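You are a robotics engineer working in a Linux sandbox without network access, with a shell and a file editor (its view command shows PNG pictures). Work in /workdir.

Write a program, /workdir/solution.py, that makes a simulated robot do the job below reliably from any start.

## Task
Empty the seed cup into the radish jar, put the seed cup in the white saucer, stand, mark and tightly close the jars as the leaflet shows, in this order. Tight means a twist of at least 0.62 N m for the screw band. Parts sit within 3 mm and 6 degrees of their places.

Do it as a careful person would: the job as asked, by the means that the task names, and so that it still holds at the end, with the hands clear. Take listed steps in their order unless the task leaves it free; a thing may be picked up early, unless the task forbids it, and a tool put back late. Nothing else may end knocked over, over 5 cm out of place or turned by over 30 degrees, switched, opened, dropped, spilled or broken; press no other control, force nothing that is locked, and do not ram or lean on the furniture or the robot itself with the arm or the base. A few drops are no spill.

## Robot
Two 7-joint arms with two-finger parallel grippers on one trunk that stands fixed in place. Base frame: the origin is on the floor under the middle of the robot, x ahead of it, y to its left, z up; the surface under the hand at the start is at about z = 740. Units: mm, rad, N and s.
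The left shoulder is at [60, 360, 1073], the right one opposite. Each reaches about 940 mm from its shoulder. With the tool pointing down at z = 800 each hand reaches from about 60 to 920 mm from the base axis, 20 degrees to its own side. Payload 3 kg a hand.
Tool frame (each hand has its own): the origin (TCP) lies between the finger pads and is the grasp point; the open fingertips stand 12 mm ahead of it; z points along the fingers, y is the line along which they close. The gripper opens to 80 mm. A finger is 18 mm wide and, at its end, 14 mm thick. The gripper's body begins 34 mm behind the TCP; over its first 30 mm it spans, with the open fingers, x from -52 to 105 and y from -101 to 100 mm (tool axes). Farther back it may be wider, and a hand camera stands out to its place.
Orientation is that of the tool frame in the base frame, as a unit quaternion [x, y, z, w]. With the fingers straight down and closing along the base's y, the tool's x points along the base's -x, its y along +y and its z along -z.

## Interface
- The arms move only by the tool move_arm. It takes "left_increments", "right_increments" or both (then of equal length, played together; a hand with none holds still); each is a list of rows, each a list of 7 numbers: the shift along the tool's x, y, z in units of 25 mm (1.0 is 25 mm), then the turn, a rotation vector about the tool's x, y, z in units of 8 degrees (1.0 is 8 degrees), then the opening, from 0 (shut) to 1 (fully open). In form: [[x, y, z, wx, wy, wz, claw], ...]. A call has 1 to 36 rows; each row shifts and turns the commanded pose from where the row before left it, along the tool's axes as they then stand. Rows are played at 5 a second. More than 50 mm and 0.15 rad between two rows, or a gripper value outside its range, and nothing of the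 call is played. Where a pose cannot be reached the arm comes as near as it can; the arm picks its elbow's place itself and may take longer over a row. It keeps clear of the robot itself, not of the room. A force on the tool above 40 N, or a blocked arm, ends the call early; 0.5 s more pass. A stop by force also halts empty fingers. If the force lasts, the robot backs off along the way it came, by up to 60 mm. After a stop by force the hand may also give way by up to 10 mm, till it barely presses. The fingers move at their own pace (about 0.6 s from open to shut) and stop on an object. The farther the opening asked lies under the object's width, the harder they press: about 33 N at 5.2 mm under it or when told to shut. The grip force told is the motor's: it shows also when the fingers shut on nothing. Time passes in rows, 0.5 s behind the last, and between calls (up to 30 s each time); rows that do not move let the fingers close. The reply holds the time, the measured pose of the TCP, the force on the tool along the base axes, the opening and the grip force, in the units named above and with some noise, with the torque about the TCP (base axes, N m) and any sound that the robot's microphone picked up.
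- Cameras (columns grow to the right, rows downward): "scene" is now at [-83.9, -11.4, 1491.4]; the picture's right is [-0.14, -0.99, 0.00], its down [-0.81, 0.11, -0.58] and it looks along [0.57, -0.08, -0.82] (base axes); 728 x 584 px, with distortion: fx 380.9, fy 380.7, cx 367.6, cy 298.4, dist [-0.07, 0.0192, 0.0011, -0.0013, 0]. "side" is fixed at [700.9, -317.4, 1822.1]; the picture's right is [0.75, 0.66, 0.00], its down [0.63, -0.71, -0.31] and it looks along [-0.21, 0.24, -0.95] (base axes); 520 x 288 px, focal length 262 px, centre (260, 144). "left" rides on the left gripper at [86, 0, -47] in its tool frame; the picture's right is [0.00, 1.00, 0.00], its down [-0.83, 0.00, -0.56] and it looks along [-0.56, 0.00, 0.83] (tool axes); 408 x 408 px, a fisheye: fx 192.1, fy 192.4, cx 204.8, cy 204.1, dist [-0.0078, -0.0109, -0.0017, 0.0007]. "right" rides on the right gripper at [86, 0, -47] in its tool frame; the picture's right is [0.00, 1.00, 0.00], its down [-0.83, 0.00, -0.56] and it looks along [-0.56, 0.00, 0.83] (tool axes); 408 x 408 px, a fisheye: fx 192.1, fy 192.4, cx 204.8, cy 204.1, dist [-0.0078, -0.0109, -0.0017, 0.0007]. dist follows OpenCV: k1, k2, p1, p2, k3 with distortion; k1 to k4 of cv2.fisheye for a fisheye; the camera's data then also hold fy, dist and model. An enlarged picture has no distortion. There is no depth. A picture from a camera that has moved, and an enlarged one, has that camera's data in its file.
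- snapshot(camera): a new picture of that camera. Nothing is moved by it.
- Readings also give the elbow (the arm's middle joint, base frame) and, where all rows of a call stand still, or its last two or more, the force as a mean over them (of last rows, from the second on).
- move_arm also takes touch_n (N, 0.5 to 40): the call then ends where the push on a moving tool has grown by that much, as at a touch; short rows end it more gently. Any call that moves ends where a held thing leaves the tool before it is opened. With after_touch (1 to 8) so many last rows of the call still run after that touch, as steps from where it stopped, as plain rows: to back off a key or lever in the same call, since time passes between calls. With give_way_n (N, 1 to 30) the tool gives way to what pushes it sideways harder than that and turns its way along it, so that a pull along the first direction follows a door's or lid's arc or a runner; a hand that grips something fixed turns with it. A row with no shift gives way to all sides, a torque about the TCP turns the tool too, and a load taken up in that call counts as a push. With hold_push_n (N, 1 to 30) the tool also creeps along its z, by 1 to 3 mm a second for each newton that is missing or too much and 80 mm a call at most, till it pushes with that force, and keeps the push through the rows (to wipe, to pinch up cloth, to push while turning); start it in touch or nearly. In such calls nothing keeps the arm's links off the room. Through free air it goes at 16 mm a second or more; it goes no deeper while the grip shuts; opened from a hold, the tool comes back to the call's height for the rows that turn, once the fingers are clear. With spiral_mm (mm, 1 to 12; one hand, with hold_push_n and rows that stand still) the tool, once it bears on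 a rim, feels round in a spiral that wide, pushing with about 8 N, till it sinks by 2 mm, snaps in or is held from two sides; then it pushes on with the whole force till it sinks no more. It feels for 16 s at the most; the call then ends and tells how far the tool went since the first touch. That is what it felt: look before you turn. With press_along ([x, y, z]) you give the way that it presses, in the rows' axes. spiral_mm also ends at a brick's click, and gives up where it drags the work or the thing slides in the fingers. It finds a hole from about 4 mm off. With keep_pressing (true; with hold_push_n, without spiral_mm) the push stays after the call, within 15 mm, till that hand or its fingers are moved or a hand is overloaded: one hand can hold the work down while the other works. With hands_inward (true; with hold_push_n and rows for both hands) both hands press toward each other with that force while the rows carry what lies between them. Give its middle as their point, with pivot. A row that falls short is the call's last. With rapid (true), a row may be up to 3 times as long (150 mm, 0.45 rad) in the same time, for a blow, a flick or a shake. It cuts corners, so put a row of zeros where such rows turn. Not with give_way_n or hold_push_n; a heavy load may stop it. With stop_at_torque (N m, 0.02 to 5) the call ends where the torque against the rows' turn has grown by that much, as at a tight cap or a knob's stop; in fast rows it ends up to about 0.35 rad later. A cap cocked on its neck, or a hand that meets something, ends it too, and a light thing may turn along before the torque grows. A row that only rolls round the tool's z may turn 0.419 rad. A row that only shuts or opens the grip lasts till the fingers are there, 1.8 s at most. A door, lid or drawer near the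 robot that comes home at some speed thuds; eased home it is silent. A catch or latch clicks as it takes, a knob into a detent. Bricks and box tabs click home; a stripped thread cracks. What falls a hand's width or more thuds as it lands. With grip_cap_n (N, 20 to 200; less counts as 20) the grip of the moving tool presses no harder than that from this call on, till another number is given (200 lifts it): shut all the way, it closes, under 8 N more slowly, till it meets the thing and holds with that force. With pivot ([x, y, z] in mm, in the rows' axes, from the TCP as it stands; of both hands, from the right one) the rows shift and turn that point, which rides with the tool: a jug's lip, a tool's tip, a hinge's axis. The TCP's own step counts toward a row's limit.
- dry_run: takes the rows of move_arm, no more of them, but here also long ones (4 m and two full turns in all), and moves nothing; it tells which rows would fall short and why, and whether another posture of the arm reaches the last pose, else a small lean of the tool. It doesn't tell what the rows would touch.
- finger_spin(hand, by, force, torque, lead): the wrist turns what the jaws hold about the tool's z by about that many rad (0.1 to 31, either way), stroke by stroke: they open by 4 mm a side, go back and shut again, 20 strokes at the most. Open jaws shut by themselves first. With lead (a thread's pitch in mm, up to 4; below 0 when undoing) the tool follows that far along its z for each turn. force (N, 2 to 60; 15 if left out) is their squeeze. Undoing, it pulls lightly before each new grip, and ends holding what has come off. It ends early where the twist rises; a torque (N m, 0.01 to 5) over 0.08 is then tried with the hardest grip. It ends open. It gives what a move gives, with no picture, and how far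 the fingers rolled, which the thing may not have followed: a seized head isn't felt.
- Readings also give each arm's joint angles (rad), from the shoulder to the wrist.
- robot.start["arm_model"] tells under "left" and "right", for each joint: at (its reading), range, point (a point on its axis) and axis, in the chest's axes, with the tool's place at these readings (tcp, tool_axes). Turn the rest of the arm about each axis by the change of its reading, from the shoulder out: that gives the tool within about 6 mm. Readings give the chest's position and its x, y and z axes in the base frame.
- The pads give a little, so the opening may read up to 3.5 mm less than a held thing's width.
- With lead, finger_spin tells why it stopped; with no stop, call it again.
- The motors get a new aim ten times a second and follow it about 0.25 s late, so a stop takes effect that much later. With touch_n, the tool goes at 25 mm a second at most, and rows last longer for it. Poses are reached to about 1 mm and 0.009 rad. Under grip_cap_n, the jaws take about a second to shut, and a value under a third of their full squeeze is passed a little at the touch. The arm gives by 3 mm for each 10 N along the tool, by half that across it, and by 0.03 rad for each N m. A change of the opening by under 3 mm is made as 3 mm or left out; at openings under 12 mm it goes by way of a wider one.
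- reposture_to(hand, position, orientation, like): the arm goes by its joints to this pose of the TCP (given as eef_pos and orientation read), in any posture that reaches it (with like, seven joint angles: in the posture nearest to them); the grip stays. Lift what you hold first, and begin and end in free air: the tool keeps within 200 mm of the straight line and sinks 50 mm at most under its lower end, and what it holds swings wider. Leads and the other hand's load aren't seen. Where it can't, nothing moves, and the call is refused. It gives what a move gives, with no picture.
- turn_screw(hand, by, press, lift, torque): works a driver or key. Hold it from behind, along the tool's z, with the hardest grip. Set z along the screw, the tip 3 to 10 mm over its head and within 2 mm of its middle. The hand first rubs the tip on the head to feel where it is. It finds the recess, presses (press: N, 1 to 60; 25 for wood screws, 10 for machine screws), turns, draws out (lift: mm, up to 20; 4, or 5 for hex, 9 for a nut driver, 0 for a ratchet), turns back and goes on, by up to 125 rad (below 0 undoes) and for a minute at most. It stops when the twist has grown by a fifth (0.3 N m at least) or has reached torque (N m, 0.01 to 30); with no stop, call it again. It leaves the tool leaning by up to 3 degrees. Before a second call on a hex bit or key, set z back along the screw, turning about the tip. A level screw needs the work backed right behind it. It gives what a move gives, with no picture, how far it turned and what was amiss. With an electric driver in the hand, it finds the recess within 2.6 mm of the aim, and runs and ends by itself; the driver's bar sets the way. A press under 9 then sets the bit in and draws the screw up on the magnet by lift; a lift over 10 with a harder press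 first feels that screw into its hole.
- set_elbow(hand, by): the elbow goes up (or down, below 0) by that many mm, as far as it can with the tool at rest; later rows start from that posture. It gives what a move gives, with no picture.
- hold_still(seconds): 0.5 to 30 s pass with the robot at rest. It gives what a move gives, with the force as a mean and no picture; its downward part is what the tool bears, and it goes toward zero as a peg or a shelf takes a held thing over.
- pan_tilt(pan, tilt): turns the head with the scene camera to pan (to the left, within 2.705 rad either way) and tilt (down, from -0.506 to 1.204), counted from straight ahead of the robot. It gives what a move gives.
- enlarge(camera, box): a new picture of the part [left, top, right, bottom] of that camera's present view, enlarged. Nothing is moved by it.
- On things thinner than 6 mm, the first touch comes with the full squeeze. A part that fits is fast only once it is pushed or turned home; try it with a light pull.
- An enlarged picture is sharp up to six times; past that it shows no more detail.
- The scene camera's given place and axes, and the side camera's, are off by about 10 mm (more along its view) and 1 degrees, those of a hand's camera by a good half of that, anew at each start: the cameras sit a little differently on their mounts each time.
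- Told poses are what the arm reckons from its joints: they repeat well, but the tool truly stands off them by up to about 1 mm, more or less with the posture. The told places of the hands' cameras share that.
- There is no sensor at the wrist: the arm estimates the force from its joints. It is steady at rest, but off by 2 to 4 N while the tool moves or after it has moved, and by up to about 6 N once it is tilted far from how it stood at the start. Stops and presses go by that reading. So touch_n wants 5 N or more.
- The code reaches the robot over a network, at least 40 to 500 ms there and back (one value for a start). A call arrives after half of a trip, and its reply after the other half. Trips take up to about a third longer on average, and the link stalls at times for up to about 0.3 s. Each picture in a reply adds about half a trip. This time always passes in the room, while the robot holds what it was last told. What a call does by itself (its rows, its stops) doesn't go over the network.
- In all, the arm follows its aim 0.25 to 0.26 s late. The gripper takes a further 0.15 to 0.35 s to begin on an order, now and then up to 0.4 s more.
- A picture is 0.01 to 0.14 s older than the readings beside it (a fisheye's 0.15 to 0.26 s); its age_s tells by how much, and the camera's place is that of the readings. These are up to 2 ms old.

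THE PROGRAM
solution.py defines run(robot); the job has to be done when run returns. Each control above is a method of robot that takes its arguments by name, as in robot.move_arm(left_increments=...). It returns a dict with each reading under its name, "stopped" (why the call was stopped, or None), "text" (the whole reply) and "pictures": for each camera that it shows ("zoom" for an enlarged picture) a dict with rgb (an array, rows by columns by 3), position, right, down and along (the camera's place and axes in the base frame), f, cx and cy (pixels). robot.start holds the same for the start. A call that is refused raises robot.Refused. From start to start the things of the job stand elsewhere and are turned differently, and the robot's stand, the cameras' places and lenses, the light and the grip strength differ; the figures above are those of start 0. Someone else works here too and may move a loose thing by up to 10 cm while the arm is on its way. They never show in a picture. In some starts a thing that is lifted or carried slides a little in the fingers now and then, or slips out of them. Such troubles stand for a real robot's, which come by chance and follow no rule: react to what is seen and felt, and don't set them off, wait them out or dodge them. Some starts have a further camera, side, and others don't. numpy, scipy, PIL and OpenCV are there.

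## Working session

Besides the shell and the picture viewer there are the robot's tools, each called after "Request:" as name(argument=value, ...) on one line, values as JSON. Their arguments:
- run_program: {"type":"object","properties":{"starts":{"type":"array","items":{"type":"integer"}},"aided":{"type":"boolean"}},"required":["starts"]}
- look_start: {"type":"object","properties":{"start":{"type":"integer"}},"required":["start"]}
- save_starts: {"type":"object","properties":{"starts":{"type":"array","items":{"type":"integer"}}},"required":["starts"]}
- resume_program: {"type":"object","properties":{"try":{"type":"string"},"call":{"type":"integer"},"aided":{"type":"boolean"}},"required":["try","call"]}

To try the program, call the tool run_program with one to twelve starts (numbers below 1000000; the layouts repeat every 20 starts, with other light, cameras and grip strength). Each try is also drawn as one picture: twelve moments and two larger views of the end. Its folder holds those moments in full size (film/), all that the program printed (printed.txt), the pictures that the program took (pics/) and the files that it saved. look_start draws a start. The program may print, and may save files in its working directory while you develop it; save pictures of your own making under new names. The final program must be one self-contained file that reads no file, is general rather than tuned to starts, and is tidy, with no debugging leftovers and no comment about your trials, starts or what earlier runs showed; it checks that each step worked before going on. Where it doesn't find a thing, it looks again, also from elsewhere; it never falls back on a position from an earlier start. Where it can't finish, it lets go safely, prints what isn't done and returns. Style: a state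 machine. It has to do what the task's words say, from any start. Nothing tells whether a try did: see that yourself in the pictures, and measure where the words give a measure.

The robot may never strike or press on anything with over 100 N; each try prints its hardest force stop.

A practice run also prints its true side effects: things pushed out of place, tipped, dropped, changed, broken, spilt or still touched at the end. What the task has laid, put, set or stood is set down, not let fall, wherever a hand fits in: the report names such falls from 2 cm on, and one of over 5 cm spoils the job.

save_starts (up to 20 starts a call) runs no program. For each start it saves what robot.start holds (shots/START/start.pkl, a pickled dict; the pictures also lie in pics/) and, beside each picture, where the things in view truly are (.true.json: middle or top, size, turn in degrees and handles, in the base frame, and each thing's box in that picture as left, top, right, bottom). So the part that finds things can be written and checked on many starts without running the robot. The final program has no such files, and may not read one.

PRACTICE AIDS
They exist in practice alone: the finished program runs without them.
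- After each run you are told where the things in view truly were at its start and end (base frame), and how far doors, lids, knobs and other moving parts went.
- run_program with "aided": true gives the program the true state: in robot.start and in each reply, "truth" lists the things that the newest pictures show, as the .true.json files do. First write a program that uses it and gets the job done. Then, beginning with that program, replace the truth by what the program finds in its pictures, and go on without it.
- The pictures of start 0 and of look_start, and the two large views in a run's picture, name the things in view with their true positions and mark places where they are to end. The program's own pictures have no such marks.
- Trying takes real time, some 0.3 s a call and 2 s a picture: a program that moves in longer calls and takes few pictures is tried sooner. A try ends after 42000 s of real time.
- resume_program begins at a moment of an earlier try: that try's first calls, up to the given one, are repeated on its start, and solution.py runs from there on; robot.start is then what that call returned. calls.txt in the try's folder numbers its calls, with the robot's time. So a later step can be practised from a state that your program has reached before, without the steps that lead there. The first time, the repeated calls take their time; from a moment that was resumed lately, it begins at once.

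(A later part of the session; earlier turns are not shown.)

```bash
cd /workdir && cat src/60_scene.py src/70_job.py
```

```text
# ---------------------------------------------------------------- what stands where

LOOK = 195.0  # height of a hand's camera over what it measures
CAMERA = np.array([86.0, 0.0, -47.0])
TOP_VIEW = {"jar": joined(map(ring, (24.9, 24.9, 20.9))), "cup": joined(map(ring, (20, 18.3))),
            "saucer": ring(46.6), "screen": ring(24.5), "band": joined(map(ring, (28, 19.65))),
            "well": ring(WELL_RADIUS), "marker": box(2, 21.8), "slot": box(2.5, 8.5)}
LEAST_SCORE = {"jar": 0.7, "cup": 1.1, "saucer": 1.3, "screen": 1.5, "band": 1.5, "marker": 1.3}


class Scene:
    """Keeps track of the things, by the head's camera and by the hands' cameras."""

    def __init__(self, robot):
        self.robot = robot
        self.head = None
        self.pairs = []
        self.boards, self.leaflet, self.stand = {}, None, None
        self.saucer, self.cup = Thing("saucer", (0, 0)), Thing("cup", (0, 0))
        self.jars, self.markers, self.screens, self.bands = (
            {seed: Thing(kind, (0, 0), seed=seed if kind in ("jar", "marker") else None) for seed in SEEDS}
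            for kind in ("jar", "marker", "screen", "band"))
        self.known = []

    def blocks(self, *without):
        return SURROUNDINGS + [block for thing in self.known if thing not in without for block in thing.blocks()]

    def ground(self, xy):
        """The height on which a thing at this place stands."""
        on_board = any((abs(board.own(xy)) < BOARD_HALF).all() for board in self.boards.values())
        return BOARD_FLOOR if on_board else TABLE

    def head_views(self):
        if self.head is None:
            self.robot.pan_tilt(pan=0.0, tilt=0.8)
            self.head = self.robot.snapshot(camera="scene")["pictures"]["scene"]
        whole, views = View(self.head), []
        for side in (1, -1):
            corners = np.array([(x, side * y, z) for y in (-40, 570) for x, z in ((390, TABLE), (990, TABLE), (880, 870))])
            pixels = whole.project(corners)
            frame = np.clip([pixels.min(0), pixels.max(0)], 0, self.head["rgb"].shape[1::-1])
            reply = self.robot.enlarge(camera="scene", box=[int(v) for v in frame.ravel()])
            views.append(View(reply["pictures"]["zoom"]))
        return views

    def hand_view(self, hand, xy, z, span):
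        """An enlarged picture of a level square round a place."""
        lens = self.robot.start["pictures"][hand.name]
        axes = np.array([[0, 1, 0], [-0.827, 0, -0.563], [-0.563, 0, 0.827]]) @ hand.axes.T
        seen = (lifted(xy + span * heading(np.arange(0, 360, 30)), z) - hand.at - hand.axes @ CAMERA) @ axes.T
        aside = np.linalg.norm(seen[:, :2], axis=1, keepdims=True)
        pixels = [lens["cx"], lens["cy"]] + lens["f"] * np.arctan2(aside, seen[:, 2:]) * seen[:, :2] / aside
        frame = np.clip([pixels.min(0), pixels.max(0)], 0, lens["rgb"].shape[1::-1])
        reply = self.robot.enlarge(camera=hand.name, box=[int(v) for v in frame.ravel()])
        return View(reply["pictures"]["zoom"]).corrected(hand.mount)

    def bias(self, xy):
        """The head camera's error at a place, and how unsure that is, from what the hands have measured."""
        def kernel(a, b):
            return 15.0 ** 2 + 0.015 ** 2 * (a - [650, 0]) @ (b - [650, 0]).T

        xy = np.atleast_2d(xy)
        if not self.pairs:
            return np.zeros(2), 16.0
        seen, true = np.array(self.pairs).transpose(1, 0, 2)
        weights = np.linalg.solve(kernel(seen, seen) + 2.5 ** 2 * np.eye(len(seen)), kernel(seen, xy))[:, 0]
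        return weights @ (true - seen), float(np.sqrt(kernel(xy, xy)[0, 0] - weights @ kernel(seen, xy)[:, 0]))

    def note(self, thing, seen, turn, by_head):
        """Takes over a surveyed place, unless a hand's camera has told it better."""
        xy = seen + self.bias(seen)[0] if by_head else seen
        if thing not in self.known:
            self.known.append(thing)
        elif thing.measured and np.linalg.norm(xy - thing.xy) < 9 and abs(wrap(turn - thing.turn)) < 5:
            return
        thing.xy, thing.turn, thing.seen, thing.measured = xy, turn, seen if by_head else None, False

    def correct(self, thing, xy):
        """Takes over a measured place, and tells whether the thing was where it was thought to be."""
        doubt = 0.0 if thing.seen is None else self.bias(thing.seen)[1]
        expected = np.linalg.norm(xy - thing.xy) < 8 + 2.5 * doubt
        if expected and thing.seen is not None:
            self.pairs.append((thing.seen, xy))
        thing.xy, thing.seen, thing.measured = xy, None, True
        for other in self.known:
            if other.seen is not None:
                other.xy = other.seen + self.bias(other.seen)[0]
        return expected

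    def survey(self, views, held=(), by_head=True):
        """Finds all that is loose, and gives what it has not found."""
        chart, missing = Survey(views), []

        def fixture(thing, found, least):
            score, xy, turn = found
            if score > least:
                self.note(thing, xy, float(turn), by_head)
            elif by_head:
                missing.append(thing)

        if not self.boards:
            self.boards = {1: Thing("jar board", (0, 0)), -1: Thing("band board", (0, 0))}
            self.leaflet, self.stand = Thing("leaflet", (0, 0)), Thing("stand", (0, 0))
        for side, board in self.boards.items():
            fixture(board, chart.board(side), 1.0)
        fixture(self.leaflet, chart.leaflet(), 0.7)
        if self.stand not in held and not any(jar.built_in for jar in self.jars.values()):
            fixture(self.stand, chart.stand(), 1.0)

        rack = self.boards[-1]
        offset = self.bias(rack.xy)[0] if by_head else np.zeros(2)
        own = (chart.xy + offset - rack.xy) @ heading(np.array([rack.turn, rack.turn + 90])).T
        on_rack = (abs(own - [100, 0]) < [25, 110]).all(-1)
        on_board = (abs(own) < BOARD_HALF).all(-1)
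        board = self.boards[1]
        offset = self.bias(board.xy)[0] if by_head else np.zeros(2)
        on_board |= (abs((chart.xy + offset - board.xy) @ heading(np.array([board.turn, board.turn + 90])).T) < BOARD_HALF).all(-1)
        sheet = self.leaflet
        free = ((chart.xy - sheet.xy) @ heading(sheet.turn) < 0) | (abs(chart.xy[..., 1] - sheet.xy[1]) > 260)
        free &= abs(chart.xy[..., 1]) < 570
        taken = np.zeros(free.shape, bool)
        for thing in [self.saucer, self.cup, *self.jars.values(), *self.markers.values(),
                      *self.screens.values(), *self.bands.values()]:
            if thing.built_in or thing in held:
                continue
            if thing.kind == "marker":
                scores = np.where(on_rack, chart.scores("marker", BOARD_FLOOR, thing.seed), 0)
            else:
                scores = np.where(on_board, *(chart.scores(thing.kind, foot, thing.seed) for foot in (BOARD_FLOOR, TABLE)))
                scores = np.where(free & ~taken & (thing.kind in ("screen", "band") or chart.xy[..., 1] > -150), scores, 0)
            score, xy = chart.peak(scores)
            if score < LEAST_SCORE[thing.kind]:
                missing.append(thing)
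                continue
            self.note(thing, xy, rack.turn if thing.kind == "marker" else 0.0, by_head)
            thing.foot, thing.score = self.ground(thing.xy), score
            taken |= chart.near(xy, 38)
        return missing


# ---------------------------------------------------------------- the job

# For each kind: the TCP's height over its foot, the gap when it is held, the opening round it, the grip's limit.
GRIP = {"cup": (24, 38.5, 54, 20), "jar": (98, 48.8, 66, 200), "stand": (27, 26.5, 42, 200),
        "screen": (18.5, 47.5, 62, 20), "band": (18, 55.5, 69, 200), "marker": (40, 44, 58, 20)}
CUP_LEAN, MARKER_LEAN = -50.0, 32.0
SAUCER_FLOOR = 4.0
JAR_TOP = WELL_FLOOR + HEIGHT["jar"]
BAND_LOOSE, BAND_HOME = JAR_TOP - 5, JAR_TOP - 11  # the band's foot
STATION = pose((530, 0), 1085, 135)  # where one hand holds a jar's band while the other holds its body
TIGHT, AIM_TIGHT = 0.62, 0.9  # N m
TRIES = 4


class Job:
    """A state machine: each state does one step and checks it; after trouble it looks round and tries again."""

    def __init__(self, robot):
        self.robot = robot
        self.left, self.right = Hand(robot, "left"), Hand(robot, "right")
        self.scene = Scene(robot)
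        self.states = [("find the things", self.look_round),
                       ("set up the left camera", partial(self.calibrate, self.left)),
                       ("empty the seed cup into the radish jar", self.empty_cup),
                       ("put the seed cup in the saucer", self.set_cup),
                       ("set up the right camera", partial(self.calibrate, self.right)),
                       ("bring the stand within reach", self.ready_stand)]
        for name, action in (("stand the {} jar", self.stand_jar), ("put a screen on the {} jar", self.fit_screen),
                             ("put a band on the {} jar", self.fit_band), ("start the {} jar's band", self.run_down_band),
                             ("mark the {} jar", self.mark_jar), ("tighten the {} jar", self.tighten)):
            self.states += [(name.format(seed), partial(action, seed)) for seed in SEEDS]
        self.states.append(("take the hands away", self.park_both))

    def run(self):
        state, failures = 0, 0
        while state < len(self.states):
            name, action = self.states[state]
            try:
                if failures:
                    self.recover()
                action()
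                state, failures = state + 1, 0
            except (Trouble, self.robot.Refused) as trouble:
                print(f"Trying to {name}: {trouble}")
                failures += 1
                if failures == TRIES:
                    self.give_up()
                    print("Not done: " + "; ".join(name for name, _ in self.states[state:]))
                    return
        print("Done.")

    # ------------------------------------------------------------ moving about

    def options(self, hand, *goals, cost=0.0, without=(), opening=None, after=None, height=None, margin=5.0):
        """Ways to some of the goals, best first; after = (way, joints) plans on from another way's end."""
        start, joints = (after[0][-1], after[1]) if after else (hand.goal, hand.joints)
        ways = routes(start, *goals, height=height or CARRY + max(hand.hang - 12, 0))
        shape = hand_shape(opening or (hand.gap if hand.held else hand.opening))
        return rank_ways(hand.arm, joints, ways, cost, shape, self.scene.blocks(hand.held, *without), margin)

    def plan(self, hand, what, *goals, **options):
        for way, _ in self.options(hand, *goals, **options):
            return way
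        raise Trouble(f"the {hand.name} hand has no free way to {what}")

    def travel(self, hand, corners):
        other = self.right if hand is self.left else self.left
        if other.goal[1] * other.side < 300:
            self.park(other)
        hand.go(*corners, **({"step": 30, "turn": 7} if hand.held else {"step": 48, "turn": 8.3}))

    def park(self, hand):
        if np.abs(hand.goal - hand.home).max() > 1:
            hand.go(*routes(hand.goal, hand.home, height=1000)[0, 1:], step=30 if hand.held else 48, turn=8.3)
        if not hand.held and abs(hand.joints[0] - hand.joints[2]) > 0.6:
            orientation = Rotation.from_matrix(tool_axes(*hand.home[3:])).as_quat()
            hand.read(self.robot.reposture_to(hand=hand.name, position=hand.home[:3].tolist(), orientation=orientation.tolist(),
                                              like=REST_JOINTS.tolist()))
            hand.sync()

    def park_both(self):
        for hand in sorted((self.left, self.right), key=lambda hand: -hand.goal[2]):
            self.park(hand)

    # ------------------------------------------------------------ looking

    def look_round(self):
        self.park_both()
        held = [hand.held for hand in (self.left, self.right)]
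        missing = self.scene.survey(self.scene.head_views(), held)
        if missing:
            raise Trouble("not in sight: " + ", ".join(map(str, missing)))

    def hover(self, hand, xy, z, yaws, prefer=None):
        """Takes the hand's camera straight over a place."""
        height = max(z + LOOK + CAMERA[2], CARRY + max(hand.hang - 12, 0))
        axes = tool_axes(yaws, 0)
        goals = pose(xy - (axes @ self.lens(hand, height - z))[:, :2], height, yaws)
        cost = 0.0 if prefer is None else abs(yaws - prefer) / 60
        self.travel(hand, self.plan(hand, "a view", goals, cost=cost)[1:])
        hand.rest(2)

    @staticmethod
    def lens(hand, height):
        axes = np.array([[0, 1, 0], [-0.827, 0, -0.563], [-0.563, 0, 0.827]])
        return CAMERA + hand.mount[:3] @ axes

    def measure(self, hand, kind, xy, z, turn=None, prefer=None, within=20.0):
        """Place, turn and height of an outline that should be near a place, as seen from straight above."""
        outline = TOP_VIEW[kind]
        size = np.abs(outline[0]).max()
        for _ in range(3):
            self.hover(hand, xy, z, hand.yaws, prefer)
            view = self.scene.hand_view(hand, xy, z, size + within + 4)
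            score, xy, turn, scale = Closeup(view, xy, size + within + 4).fit(z, outline, turn, within)
            height = view.at[2] - (view.at[2] - z) / scale
            if score < 0.3:
                break
            if np.linalg.norm(xy - view.at[:2]) < 4:
                return xy, turn, height
            within, prefer = 8.0, hand.goal[3]
        raise Trouble(f"no {kind} is seen where it was")

    def locate(self, hand, thing, prefer=None):
        doubt = 0.0 if thing.seen is None else self.scene.bias(thing.seen)[1]
        turn = thing.turn + 1e-6 if thing.kind == "marker" else None
        xy, turn, height = self.measure(hand, thing.kind, thing.xy, thing.top, turn, prefer, 15 + 2 * doubt)
        thing.turn = turn or 0.0
        if not self.scene.correct(thing, xy):
            raise Trouble(f"the {thing} has moved")
        return height

    def calibrate(self, hand):
        """Finds how the hand's camera sits on its mount, from views of one round thing."""
        things = [self.scene.saucer] if hand is self.left else list(self.scene.bands.values())
        thing = min(things, key=lambda thing: np.linalg.norm(thing.xy - hand.home[:2]))
        hand.mount, sights, z = np.zeros(6), [], thing.top
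        outline, xy, within = TOP_VIEW[thing.kind], thing.xy, 15 + 2 * self.scene.bias(thing.xy)[1]
        radius = np.abs(outline[0]).max()
        for yaw, rise in ((-30, 100), (-30, 0), (150, 0), (150, 100)):
            yaw *= -hand.side
            goal = pose(xy + CAMERA[0] * heading(yaw), CARRY + 5 + rise, yaw)
            self.travel(hand, self.plan(hand, "a view", goal)[1:])
            hand.rest(2)
            view = self.scene.hand_view(hand, xy, z, radius + within + 4)
< truncated lines 287-311 >
... is None else self.scene.bias(stand.seen)[1]
        self.hover(hand, stand.xy, STAND_TOP + 100, hand.yaws)
        view = self.scene.hand_view(hand, stand.xy, STAND_TOP, 150)
        chart = Closeup(view, stand.xy, 170, 0.8)
        shape = joined([in_a_row(ring(WELL_RADIUS), 14), in_a_row(TOP_VIEW["slot"], -42)])
        score, xy, turn, _ = chart.fit(STAND_TOP, shape, stand.turn + 1e-6, 15 + 2 * doubt)
        if score < 0.25:
            raise Trouble("the stand is not seen where it was")
        stand.turn = turn
        if not self.scene.correct(stand, xy):
            raise Trouble("the stand has moved")

    # ------------------------------------------------------------ taking and putting

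    def check_hold(self, hand, width):
        if abs(hand.gap - width) > 3:
            raise Trouble(f"the {hand.name} fingers are {hand.gap:.0f} mm apart, not on the {hand.held}")

    def take(self, hand, thing, way, grip):
        """Follows a way down to a thing, grips it and lifts it a little."""
        hang, width, hand.opening, limit = grip
        self.travel(hand, way[1:-1])
        hand.trim(way[-2])
        if hand.move(way[-1], step=5, touch_n=8):
            raise Trouble(f"something is in the way of the fingers at the {thing}")
        hand.jaws(0, grip_cap_n=limit)
        hand.rest(2)
        hand.held, hand.hang, hand.width = thing, hang, width
        self.check_hold(hand, width)
        hand.go(at_height(way[-1], way[-1][2] + 15), step=5)
        self.check_hold(hand, width)

    def grasps(self, hand, thing, yaws, lean=0.0, xy=None, grip=None, **options):
        hang, _, opening, _ = grip or GRIP[thing.kind]
        goals = pose(thing.xy if xy is None else xy, thing.foot + hang, yaws, lean)
        others = [thing] + options.pop("without", [])
        return self.options(hand, at_height(goals, thing.top + 22), goals, without=others, opening=opening, **options)

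    def fetch(self, hand, thing, yaws, lean=0.0, cost=0.0):
        """Measures a thing's place and takes it, unless the hand has it already."""
        if hand.held is thing:
            return
        for measured in (False, True):
            turn = thing.turn if thing.kind == "marker" else 0.0
            way, _ = next(self.grasps(hand, thing, yaws + turn, lean, cost=cost), (None, None))
            if way is None:
                raise Trouble(f"the {hand.name} hand has no room at the {thing}")
            if not measured:
                self.locate(hand, thing, way[-1, 3])
        self.take(hand, thing, way, GRIP[thing.kind])

    def put(self, hand, way, slack=3.0, feel=True):
        """Follows a way and lowers the load till it rests at the way's end."""
        seat = way[-1]
        self.travel(hand, way[1:-1])
        hand.trim(way[-2])
        self.check_hold(hand, hand.width)
        hand.move(at_height(seat, seat[2] - 4), step=2, touch_n=7)
        if feel and hand.at[2] > seat[2] + slack:
            down = hand.axes.T @ [0, 0, -1]
            hand.play([[0] * 6] * 2, hold_push_n=9, spiral_mm=5, press_along=down.tolist())
            hand.sync()
        if hand.at[2] > seat[2] + slack:
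            raise Trouble(f"the {hand.held} stops {hand.at[2] - seat[2]:.0f} mm over its seat")

    def let_go(self, hand, xy, foot, spare=12.0):
        """Opens the fingers and draws them up from the load, which now rests at this place."""
        thing = hand.held
        hand.jaws(hand.width + spare)
        hand.held, hand.hang = None, 0.0
        thing.xy, thing.foot, thing.seen, thing.measured = np.array(xy), foot, None, True
        hand.go(at_height(hand.goal, hand.goal[2] + 30), step=15)

    def seats(self, hand, xy, foot, depth, yaws, lean=0.0, hang=None, **options):
        """Ways that put the load's foot down at a place, into a seat of this depth."""
        goals = pose(xy, foot + (hang or hand.hang), yaws, lean)
        return self.options(hand, at_height(goals, goals[..., 2] + depth + 5), goals, **options)

    def deliver(self, hand, xy, foot, depth, yaws, lean=0.0, spare=12.0, **options):
        way, _ = next(self.seats(hand, xy, foot, depth, yaws, lean, opening=hand.width + spare, **options), (None, None))
        if way is None:
            raise Trouble(f"the {hand.name} hand has no room to put the {hand.held} down")
        self.put(hand, way)
        self.let_go(hand, xy, foot, spare)

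    # ------------------------------------------------------------ the seed cup

    def pours(self, hand, **options):
        """Ways that tip the cup over the radish jar, with its lip close over the mouth."""
        jar, goals = self.scene.jars["radish"], []
        for tip, over, before in ((0, 46, 12), (30, 30, 11), (60, 15, 10), (80, 8, 9), (105, 7, 7), (130, 6, 5)):
            lip = 20 * heading(-tip) + (HEIGHT["cup"] - GRIP["cup"][0]) * heading(90 - tip)
            goals.append(pose(jar.xy + (before + lip[0]) * heading(hand.yaws), jar.top + over - lip[1], hand.yaws, CUP_LEAN + tip))
        return self.options(hand, *goals, without=[jar], opening=GRIP["cup"][1], height=CARRY + 15, **options)

    def empty_cup(self):
        hand, scene = self.left, self.scene
        cup, jar = scene.cup, scene.jars["radish"]
        if hand.held is not cup:
            self.locate(hand, jar)
            self.locate(hand, cup)
            for pick in self.grasps(hand, cup, hand.yaws, CUP_LEAN):
                if next(self.pours(hand, after=pick), None):
                    break
            else:
                raise Trouble("there is no room to take the cup for pouring")
            self.take(hand, cup, pick[0], GRIP["cup"])
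        way, _ = next(self.pours(hand), (None, None))
        if way is None:
            raise Trouble("there is no room to pour")
        hand.go(*way[1:4], step=20, turn=5)
        self.check_hold(hand, hand.width)
        hand.go(*way[4:6], turn=4)
        hand.go(*way[6:], turn=1.5)
        hand.rest(8)
        self.scene.hand_view(hand, hand.at[:2], hand.at[2], 35)
        hand.go(*way[-2:1:-1], turn=7)

    def set_cup(self):
        hand, saucer, cup = self.left, self.scene.saucer, self.scene.cup
        self.deliver(hand, saucer.xy, saucer.foot + SAUCER_FLOOR, 2, hand.yaws, CUP_LEAN, spare=9, without=[saucer])
        cup.built_in = True

    # ------------------------------------------------------------ the stand and the jars

    def workable(self, stand):
        """Whether both hands can work at all the wells and slots of a stand in this place."""
        wells = np.array([stand.well(seed) for seed in SEEDS])
        slots = pose([stand.slot(seed) for seed in SEEDS], STAND_TOP + 18, wrap(stand.turn - 60) + 60, MARKER_LEAN)
        if max(*(hand.arm.stretch(pose(wells, JAR_TOP, 0)).max() for hand in (self.left, self.right)),
               self.right.arm.stretch(slots).max()) > 680:
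            return False
        blocks = self.scene.blocks(self.scene.stand, *self.scene.jars.values())
        shape = hand_shape(60)
        spins = pose(wells[:, None], JAR_TOP - 8, np.arange(0, 360, 30))
        if min(hand_room(spins, shape, blocks).min(), hand_room(slots, shape, blocks).min()) < 12:
            return False
        ways = routes(self.right.home, slots)
        return len(list(rank_ways(self.right.arm, REST_JOINTS, ways, 0.0, shape, blocks))) == len(SEEDS)

    def stand_places(self):
        """Free places for the stand at which it can be worked on, the nearest first."""
        scene, stand = self.scene, self.scene.stand
        spots = lattice(np.arange(520, 760, 15.0), np.arange(-90, 106, 15.0), np.arange(-90, 91, 15.0))
        cost = np.linalg.norm(spots[:, :2] - stand.xy, axis=1) / 60 + abs(wrap(spots[:, 2] - stand.turn)) / 60 + abs(spots[:, 2]) / 40
        front = min(board.xy[0] for board in scene.boards.values()) - BOARD_HALF[0]
        blocks = scene.blocks(stand)
        for x, y, turn in spots[np.argsort(cost)]:
            edge = placed(box(56, 132), (x, y), turn)[0][::8]
            if edge[:, 0].min() > front and room(lifted(np.vstack([edge, edge / 2 + (x / 2, y / 2)]), TABLE + 1), blocks[:2] + blocks[3:]).min() > 14:
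                place = Thing("stand", (x, y), turn)
                if self.workable(place):
                    yield place

    def ready_stand(self):
        stand = self.scene.stand
        self.locate_stand(self.right if stand.xy[1] < -30 else self.left)
        if self.workable(stand):
            return
        for place, _ in zip(self.stand_places(), range(12)):
            swing = wrap(place.turn - stand.turn)
            for hand in (self.left, self.right):
                for left in (43, -43):
                    yaws = stand.turn + np.arange(-360, 361, 180)
                    for pick in self.grasps(hand, stand, yaws, xy=stand.spot(14, left)):
                        ways = self.seats(hand, place.spot(14, left), TABLE, 5, pick[0][-1, 3] + swing, hang=GRIP["stand"][0],
                                          after=pick, without=[stand], opening=GRIP["stand"][2])
                        for way, _ in ways:
                            self.take(hand, stand, pick[0], GRIP["stand"])
                            self.put(hand, way, feel=False)
                            self.let_go(hand, place.xy, TABLE, spare=14)
                            stand.turn = place.turn
                            self.locate_stand(hand)
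                            if not self.workable(stand):
                                raise Trouble("the stand is not within reach yet")
                            return
        raise Trouble("there is no way to bring the stand within reach")

    def stand_jar(self, seed):
        hand, stand, jar = self.left, self.scene.stand, self.scene.jars[seed]
        yaws, leans = (grid.ravel() for grid in np.meshgrid(hand.yaws, [0.0]))
        self.fetch(hand, jar, yaws, leans, cost=abs(leans) / 8)
        xy, _, _ = self.measure(hand, "well", stand.well(seed), STAND_TOP, within=12)
        self.deliver(hand, xy, WELL_FLOOR, STAND_TOP - WELL_FLOOR, hand.yaws)
        jar.built_in = True

    # ------------------------------------------------------------ screens, bands and markers

    def fit_screen(self, seed):
        hand, jar, screen = self.right, self.scene.jars[seed], self.scene.screens[seed]
        self.fetch(hand, screen, hand.yaws)
        self.locate(hand, jar)
        self.deliver(hand, jar.xy, JAR_TOP - 6, 6, hand.yaws, without=[jar])
        screen.built_in = True

    def fit_band(self, seed):
        hand, jar = self.right, self.scene.jars[seed]
        screen, band = self.scene.screens[seed], self.scene.bands[seed]
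        self.fetch(hand, band, hand.yaws)
        self.locate(hand, screen)
        self.deliver(hand, screen.xy, BAND_LOOSE, 13, hand.yaws, without=[jar, screen])
        band.built_in = True

    def lid_parts(self, seed):
        return [self.scene.jars[seed], self.scene.screens[seed]]

    def run_down_band(self, seed):
        """Turns the band down its thread until the jar turns along."""
        hand, band = self.right, self.scene.bands[seed]
        first = bearing(band.xy - hand.arm.points[1, :2]) + 175
        hand.opening = GRIP["band"][2]
        goal = pose(band.xy, band.top - 5, first)
        way = self.plan(hand, "the band", at_height(goal, band.top + 22), goal, without=[band, *self.lid_parts(seed)])
        self.travel(hand, way[1:-1])
        for stroke in range(3):
            if stroke:
                hand.roll(-240)
                hand.sync()
            hand.trim(at_height(goal, goal[2] - 2 * stroke))
            hand.jaws(0, grip_cap_n=200)
            if abs(hand.gap - GRIP["band"][1]) > 3:
                raise Trouble("the fingers are not on the band")
            hand.roll(5, rate=1, hold_push_n=9)
            before = hand.at[2]
            hand.roll(235, hold_push_n=9)
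            print("stroke", before, hand.at[2], hand.moment, hand.force)
            hand.jaws(GRIP["band"][2])
        hand.go(at_height(hand.goal, CARRY), step=20)
        hand.sync()
        band.foot = BAND_HOME

    def mark_jar(self, seed):
        hand, stand, marker = self.right, self.scene.stand, self.scene.markers[seed]
        self.fetch(hand, marker, np.array([0.0]), MARKER_LEAN)
        xy, turn, _ = self.measure(hand, "slot", stand.slot(seed), STAND_TOP, stand.turn + 1e-6, within=8)
        self.deliver(hand, xy, WELL_FLOOR, STAND_TOP - WELL_FLOOR, wrap(stand.turn - 60) + 60, MARKER_LEAN, margin=2.0)
        marker.turn, marker.built_in = stand.turn, True

    def tighten(self, seed):
        """Lifts the jar by its band, holds its body with the other hand, twists and stands it back."""
        top, holder = self.right, self.left
        band, parts = self.scene.bands[seed], self.lid_parts(seed)
        grip = (BAND_HOME + 16 - WELL_FLOOR, *GRIP["band"][1:])
        height = self.locate(top, band, STATION[3])
        print("band top", height)
        way, _ = next(self.grasps(top, band, top.yaws, grip=(16, *grip[1:]), without=parts, cost=abs(top.yaws - STATION[3]) / 60))
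        self.take(top, band, way, grip)
        top.go(at_height(top.goal, STATION[2]), step=25)
        top.trim(STATION)
        self.check_hold(top, top.width)
        along = heading(STATION[3] + 180)
        hold = pose(STATION[:2] - 4 * along, STATION[2] - 88, STATION[3] - 180, 90)
        before = hold - [*(90 * along), 0, 0, 0]
        holder.opening = 80
        holder.go(before, step=48, turn=8.3)
        holder.trim(hold - [*(35 * along), 0, 0, 0])
        if holder.move(hold, step=5, touch_n=8):
            raise Trouble("something is in the way of the fingers at the jar")
        holder.jaws(0, grip_cap_n=200)
        holder.rest()
        if abs(holder.gap - 56.5) > 3:
            raise Trouble("the fingers are not on the jar")
        top.rest()
        slack = top.moment[2], holder.moment[2]
        for _ in range(12):
            top.roll(2.5, rate=1.25)
            top.rest()
            holder.read(top.reply)
            twists = top.moment[2] - slack[0], slack[1] - holder.moment[2]
            print("twist", np.round(twists, 2), top.force, holder.force)
            if np.mean(twists) > AIM_TIGHT:
                break
        holder.jaws(80)
        holder.go(before, step=25)
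        self.deliver(top, band.xy, WELL_FLOOR, STAND_TOP - WELL_FLOOR, top.yaws, without=parts, height=STATION[2],
                     cost=abs(top.yaws - way[-1, 3]) / 30)
        band.foot = BAND_HOME

    # ------------------------------------------------------------ trouble

    def recover(self):
        for hand in (self.left, self.right):
            hand.rest()
            if hand.held and abs(hand.gap - hand.width) > 3:
                hand.held, hand.hang = None, 0.0
            if not hand.held and hand.opening == 0:
                hand.jaws(min(hand.gap + 14, 80))
        self.look_round()

    def give_up(self):
        pass


REST_JOINTS = np.array([0, -0.36, -0.09, 2.32, -0.03, 1.18, -1.11])


def run(robot):
    Job(robot).run()
```

```bash
cd /workdir && sed -n 128,165p src/70_job.py; cat dev/fake.py; cat build.py; cat dev/mklay.py; cat dev/t5.py
```

```text
        xy, turn, height = self.measure(hand, thing.kind, thing.xy, thing.top, turn, prefer, 15 + 2 * doubt)
        thing.turn = turn or 0.0
        if not self.scene.correct(thing, xy):
            raise Trouble(f"the {thing} has moved")
        return height

    def calibrate(self, hand):
        """Finds how the hand's camera sits on its mount, from views of one round thing."""
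        things = [self.scene.saucer] if hand is self.left else list(self.scene.bands.values())
        thing = min(things, key=lambda thing: np.linalg.norm(thing.xy - hand.home[:2]))
        hand.mount, sights, z = np.zeros(6), [], thing.top
        outline, xy, within = TOP_VIEW[thing.kind], thing.xy, 15 + 2 * self.scene.bias(thing.xy)[1]
        radius = np.abs(outline[0]).max()
        for yaw, rise in ((-30, 100), (-30, 0), (150, 0), (150, 100)):
            yaw *= -hand.side
            goal = pose(xy + CAMERA[0] * heading(yaw), CARRY + 5 + rise, yaw)
            self.travel(hand, self.plan(hand, "a view", goal)[1:])
            hand.rest(2)
            view = self.scene.hand_view(hand, xy, z, radius + within + 4)
            score, found, _, scale = Closeup(view, xy, radius + within + 4).fit(z, outline, None, within)
            if score < 0.3:
                raise Trouble(f"the {thing} is not seen where it was")
            sights.append((view, view.project(lifted(found + scale * radius * heading(np.arange(0, 360, 90)), z))))
            if len(sights) == 1:
                xy, within = found, 30.0

        def errors(guess):
            misses = []
            for view, pixels in sights:
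                points = view.corrected(guess[:6]).meet(pixels, z)
                middle = points.mean(0)
                misses += [*(middle - guess[6:]) / 0.3, (np.linalg.norm(points - middle, axis=1).mean() - radius) / 0.1]
            return np.array([*misses, *guess[:3] / 5, *guess[3:6] / 0.6])

        solution = least_squares(errors, [0, 0, 0, 0, 0, 0, *xy])
        if np.abs(solution.fun[:-6]).max() > 5:
            raise Trouble(f"the views of the {thing} disagree")
        hand.mount = solution.x[:6]
"""Kinematic stand-in: checks planning only. usage: fake.py layouts [jitter seed]"""
import sys, pickle, time, io, contextlib; sys.path.insert(0,'/workdir')
import solution as S
from solution import *
LAY = pickle.load(open('/workdir/dev/lay.pkl','rb'))
class Fake:
    class Refused(Exception): pass
    def __init__(s, n):
        s.start = pickle.load(open(f'/workdir/shots/{n}/start.pkl','rb')); s.t = 0; s.calls = 0; s.spare = 9; s.tw = 0
        s.arm = {h: Arm(s.start, h) for h in ('left','right')}; s.q = {h: np.array(s.start[h+'_joint angles']) for h in s.arm}
        s.cmd = {h: (np.array(s.start[h+'_eef_pos']), Rotation.from_quat(s.start[h+'_orientation']).as_matrix()) for h in s.arm}; s.gap = dict(left=80., right=80.); s.width = {}
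    def reply(s):
        r = dict(stopped=None, text=''); s.calls += 1
        for h in s.arm:
            p, R = s.cmd[h]; r.update({h+'_eef_pos': p, h+'_orientation': Rotation.from_matrix(R).as_quat(), h+'_joint angles': s.q[h], h+'_contact_force': [0,0,0], h+'_moment': [0,0,s.tw*(1 if h=='right' else -1)], h+'_finger_gap': s.gap[h]})
        return r
    def move_arm(s, left_increments=None, right_increments=None, **kw):
        for h, rows in (('left', left_increments), ('right', right_increments)):
            if not rows: continue
            assert len(rows) <= 36; p, R = s.cmd[h]; P = []
            for r in rows:
                r = np.array(r); a = np.linalg.norm(r[3:6])*np.radians(8)
                assert np.linalg.norm(r[:3])*25 <= 50 and (a <= 0.15 or (a <= 0.419 and not r[[0,1,2,3,4]].any())), r
                p = p + R @ r[:3]*25; R = R @ Rotation.from_rotvec(r[3:6]*8, degrees=True).as_matrix()
                P.append([*p, bearing(R[:,1])-90, np.degrees(np.arctan2(-R[2,0], -R[2,2]))])
                if s.gap['left'] == 56.5: s.tw += r[5]*0.8
            tr, _, miss = s.arm[h].follow(s.q[h], np.array([P])); s.q[h] = tr[0,-1]; s.cmd[h] = (p, R); s.t += len(rows)*0.2+0.7
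            sp = np.minimum(tr-s.arm[h].limits[:,0], s.arm[h].limits[:,1]-tr)
            if sp.min() < 0.08 or miss.max() > 5: print('   LIMIT', s.state, h, np.round(P[-1]), sp.min((0,1)).round(2), miss.max().round())
            s.gap[h] = rows[-1][6]*80 if rows[-1][6] else (56.5 if P[-1][4] > 88 else s.width[h])

        return s.reply()
    def reposture_to(s, hand, position, orientation, like):
        s.cmd[hand] = (np.array(position), Rotation.from_quat(orientation).as_matrix()); R = s.cmd[hand][1]
        s.q[hand] = s.arm[hand].follow(np.array(like), np.array([[[*position, bearing(R[:,1])-90, 0]]*5]))[0][0,-1]; s.t += 2; return s.reply()
    def hold_still(s, seconds): s.t += seconds; return s.reply()
def jitter(L, seed):
    import copy; L = copy.deepcopy(L); rng = np.random.default_rng(seed)
    items = [(L,'cup',20), (L,'saucer',47)] + [(L['jars'],k,29) for k in SEEDS] + [(L['screens'],k,25) for k in range(3)] + [(L['bands'],k,28) for k in range(3)]
    for d, k, r in [items[i] for i in rng.permutation(len(items))[:6]]:
        for _ in range(50):
            xy = np.array(d[k]) + rng.uniform(30,100)*heading(rng.uniform(0,360)); st = Thing('stand', *L['stand']); ok = room(lifted(xy[None], 741), st.blocks() + Thing('leaflet', *L['leaflet']).blocks()[:1] + Thing('band board', *L['band board']).blocks()[-1:]).min() > r+12
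            ok &= all(np.linalg.norm(xy-e[j]) > r+q+12 for e, j, q in items if (e is not d or j != k)) and xy[0] > L['band board'][0][0]-165
            for b in ('jar board', 'band board'):
                o = (abs(Thing(b, *L[b]).own(xy)) - BOARD_HALF).max(); ok &= abs(o) > r-2
            if ok: d[k] = xy; break
    return L
class FakeJob(Job):
    def look_round(s):
        s.park_both(); sc, L = s.scene, s.L
        if sc.known: return
        sc.boards = {1: Thing('jar board', *L['jar board']), -1: Thing('band board', *L['band board'])}; sc.leaflet = Thing('leaflet', *L['leaflet']); sc.stand = Thing('stand', *L['stand'])
        sc.known += [*sc.boards.values(), sc.leaflet, sc.stand]
        for t, xy in [(sc.saucer, L['saucer']), (sc.cup, L['cup'])] + [x for k, n in enumerate(SEEDS) for x in ((sc.jars[n], L['jars'][n]), (sc.markers[n], L['markers'][n]), (sc.screens[n], L['screens'][k]), (sc.bands[n], L['bands'][k]))]:
            t.xy = np.array(xy, float); t.foot = sc.ground(t.xy); t.turn = L['band board'][1] if t.kind == 'marker' else 0.; sc.known.append(t)
    def calibrate(s, hand): pass
    def measure(s, hand, kind, xy, z, turn=None, prefer=None, within=20.):
        s.hover(hand, xy, z, hand.yaws, prefer); return xy, turn, z
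    def locate_stand(s, hand): s.hover(hand, s.scene.stand.xy, STAND_TOP+100, hand.yaws)
    def take(s, hand, thing, way, grip):
        s.robot.width[hand.name] = grip[1]; s.notes.append(f'{thing}:{way[-1,3]:.0f}' + (f'/{way[-1,4]:.0f}' if way[-1,4] else '')); super().take(hand, thing, way, grip)
def trial(n, seed=None):
    r = Fake(n); j = FakeJob(r); j.L = LAY[n] if seed is None else jitter(LAY[n], seed*100+n); j.scene.hand_view = lambda *a: None; j.notes = []; t0 = time.time()
    def wrapped(name, f):
        def g(): r.state = name; f()
        return g
    j.states = [(a, wrapped(a, b)) for a, b in j.states]
    out = io.StringIO()
    with contextlib.redirect_stdout(out): j.run()
    lines = [l[:130] for l in dict.fromkeys(out.getvalue().split('\n')) if l.startswith(('Try', 'Done', '   LIMIT'))]
    st = j.scene.stand; print(n, f'{r.t:.0f}s {r.calls} calls cpu {time.time()-t0:.0f}', 'stand', j.L['stand'], '->', st.xy.round(), round(st.turn), j.notes[:2], *lines, flush=True)
if __name__ == '__main__':
    for n in eval(sys.argv[1]): trial(n, int(sys.argv[2]) if len(sys.argv) > 2 else None)
import sys, glob
parts = [open(f).read() for f in sorted(glob.glob('/workdir/src/*.py'))] + [open(f).read() for f in sys.argv[1:]]
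open('/workdir/solution.py', 'w').write(''.join(parts).rstrip('\n') + '\n')
import sys, pickle; sys.path.insert(0,'/workdir'); sys.path.insert(0,'/workdir/dev')
from solution import *
import layouts
out = {}
for s in range(20):
    st = pickle.load(open(f'shots/{s}/start.pkl','rb')); p = dict(st['pictures']['scene'])
    K = np.array([[p['f'],0,p['cx']],[0,p['fy'],p['cy']],[0,0,1]]); p['rgb'] = cv2.undistort(p['rgb'], K, np.array(p['dist'], float))
    sv = Survey([View(p)]); T = layouts.things(s); by = lambda n: [t for t in T if t['name'] == n]
    stand = by('wooden jar stand')[0]; sc, xy, turn = sv.stand(); d = np.array(stand['centre'][:2]) - xy
    tt = stand['yaw'] + 90; tt = wrap(tt if abs(wrap(tt - turn)) < 90 else tt + 180)
    m = by('lentil marker')[0]; L = {'stand': (stand['centre'][:2], tt), 'band board': (np.array(m['centre'][:2]) - 100*heading(m['yaw']+90), m['yaw']+90)}
    b = sv.board(1); L['jar board'] = (b[1]+d, b[2]); l = sv.leaflet(); L['leaflet'] = (l[1]+d, l[2])
    if by('jar board'): L['jar board'] = (by('jar board')[0]['centre'][:2], by('jar board')[0]['yaw']+90)
    L['saucer'] = by('cup saucer')[0]['top'][:2]; L['cup'] = by('seed cup')[0]['centre'][:2] if by('seed cup') else None
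    L['jars'] = {k: by(k+' jar')[0]['centre'][:2] for k in SEEDS}; L['markers'] = {k: by(k+' marker')[0]['centre'][:2] for k in SEEDS}
    L['screens'] = [t['centre'][:2] for t in by('sprouting screen')]; L['bands'] = [t['centre'][:2] for t in by('screw band')]
    out[s] = L; print(s, round(sc,2), tt, round(turn), d, 'jb', round(b[0],2), b[1]+d, b[2], 'leaf', round(l[0],2), l[1]+d, l[2], L['cup'], len(L['screens']), len(L['bands']), flush=True)
pickle.dump(out, open('dev/lay.pkl','wb'))
import sys; sys.path.insert(0,'/workdir/dev')
from fake import *
np.set_printoptions(precision=0, suppress=True, linewidth=220)
def diag(arm, joints, ways, costs, shape, blocks, margin=5):
    poses = subdivide(ways, 25, 8); track, links, miss = arm.follow(joints, poses)
    sp = np.minimum(track - arm.limits[:, 0], arm.limits[:, 1] - track).min(1); f = lambda v: ' '.join(f'{x:4.0f}' for x in v)
    forearm = links[:, :, :1] + np.linspace(0, 0.6, 4)[:, None] * np.diff(links, axis=2); forearm = forearm[..., None, :] + 60 * np.vstack([np.eye(3), -np.eye(3)])
    for k, v in dict(yaw=ways[:,-1,3], stretch=arm.stretch(ways).max(1), clear=hand_room(poses[:,5:], shape, blocks).min(1), spare=100*sp.min(1), which=sp.argmin(1)+1, jump=100*np.abs(np.diff(track, axis=1)).max((1, 2)), arm=room(forearm, blocks).min((1,2,3))).items(): print(f'{k:8}', f(v))
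    return iter([])
for n in (2, 10):
    r = Fake(n); j = FakeJob(r); j.L = LAY[n]; j.notes = []; r.state = ''; j.look_round(); h = j.left; cup = j.scene.cup
    j.locate(h, cup); pick = next(j.grasps(h, cup, h.yaws, -50)); print(n, pick[0][-1], j.scene.jars['radish'].xy)
    keep = S.rank_ways; S.rank_ways = diag; j.grasps(h, cup, h.yaws, -50); print(); j.pours(h, after=pick); S.rank_ways = keep
```

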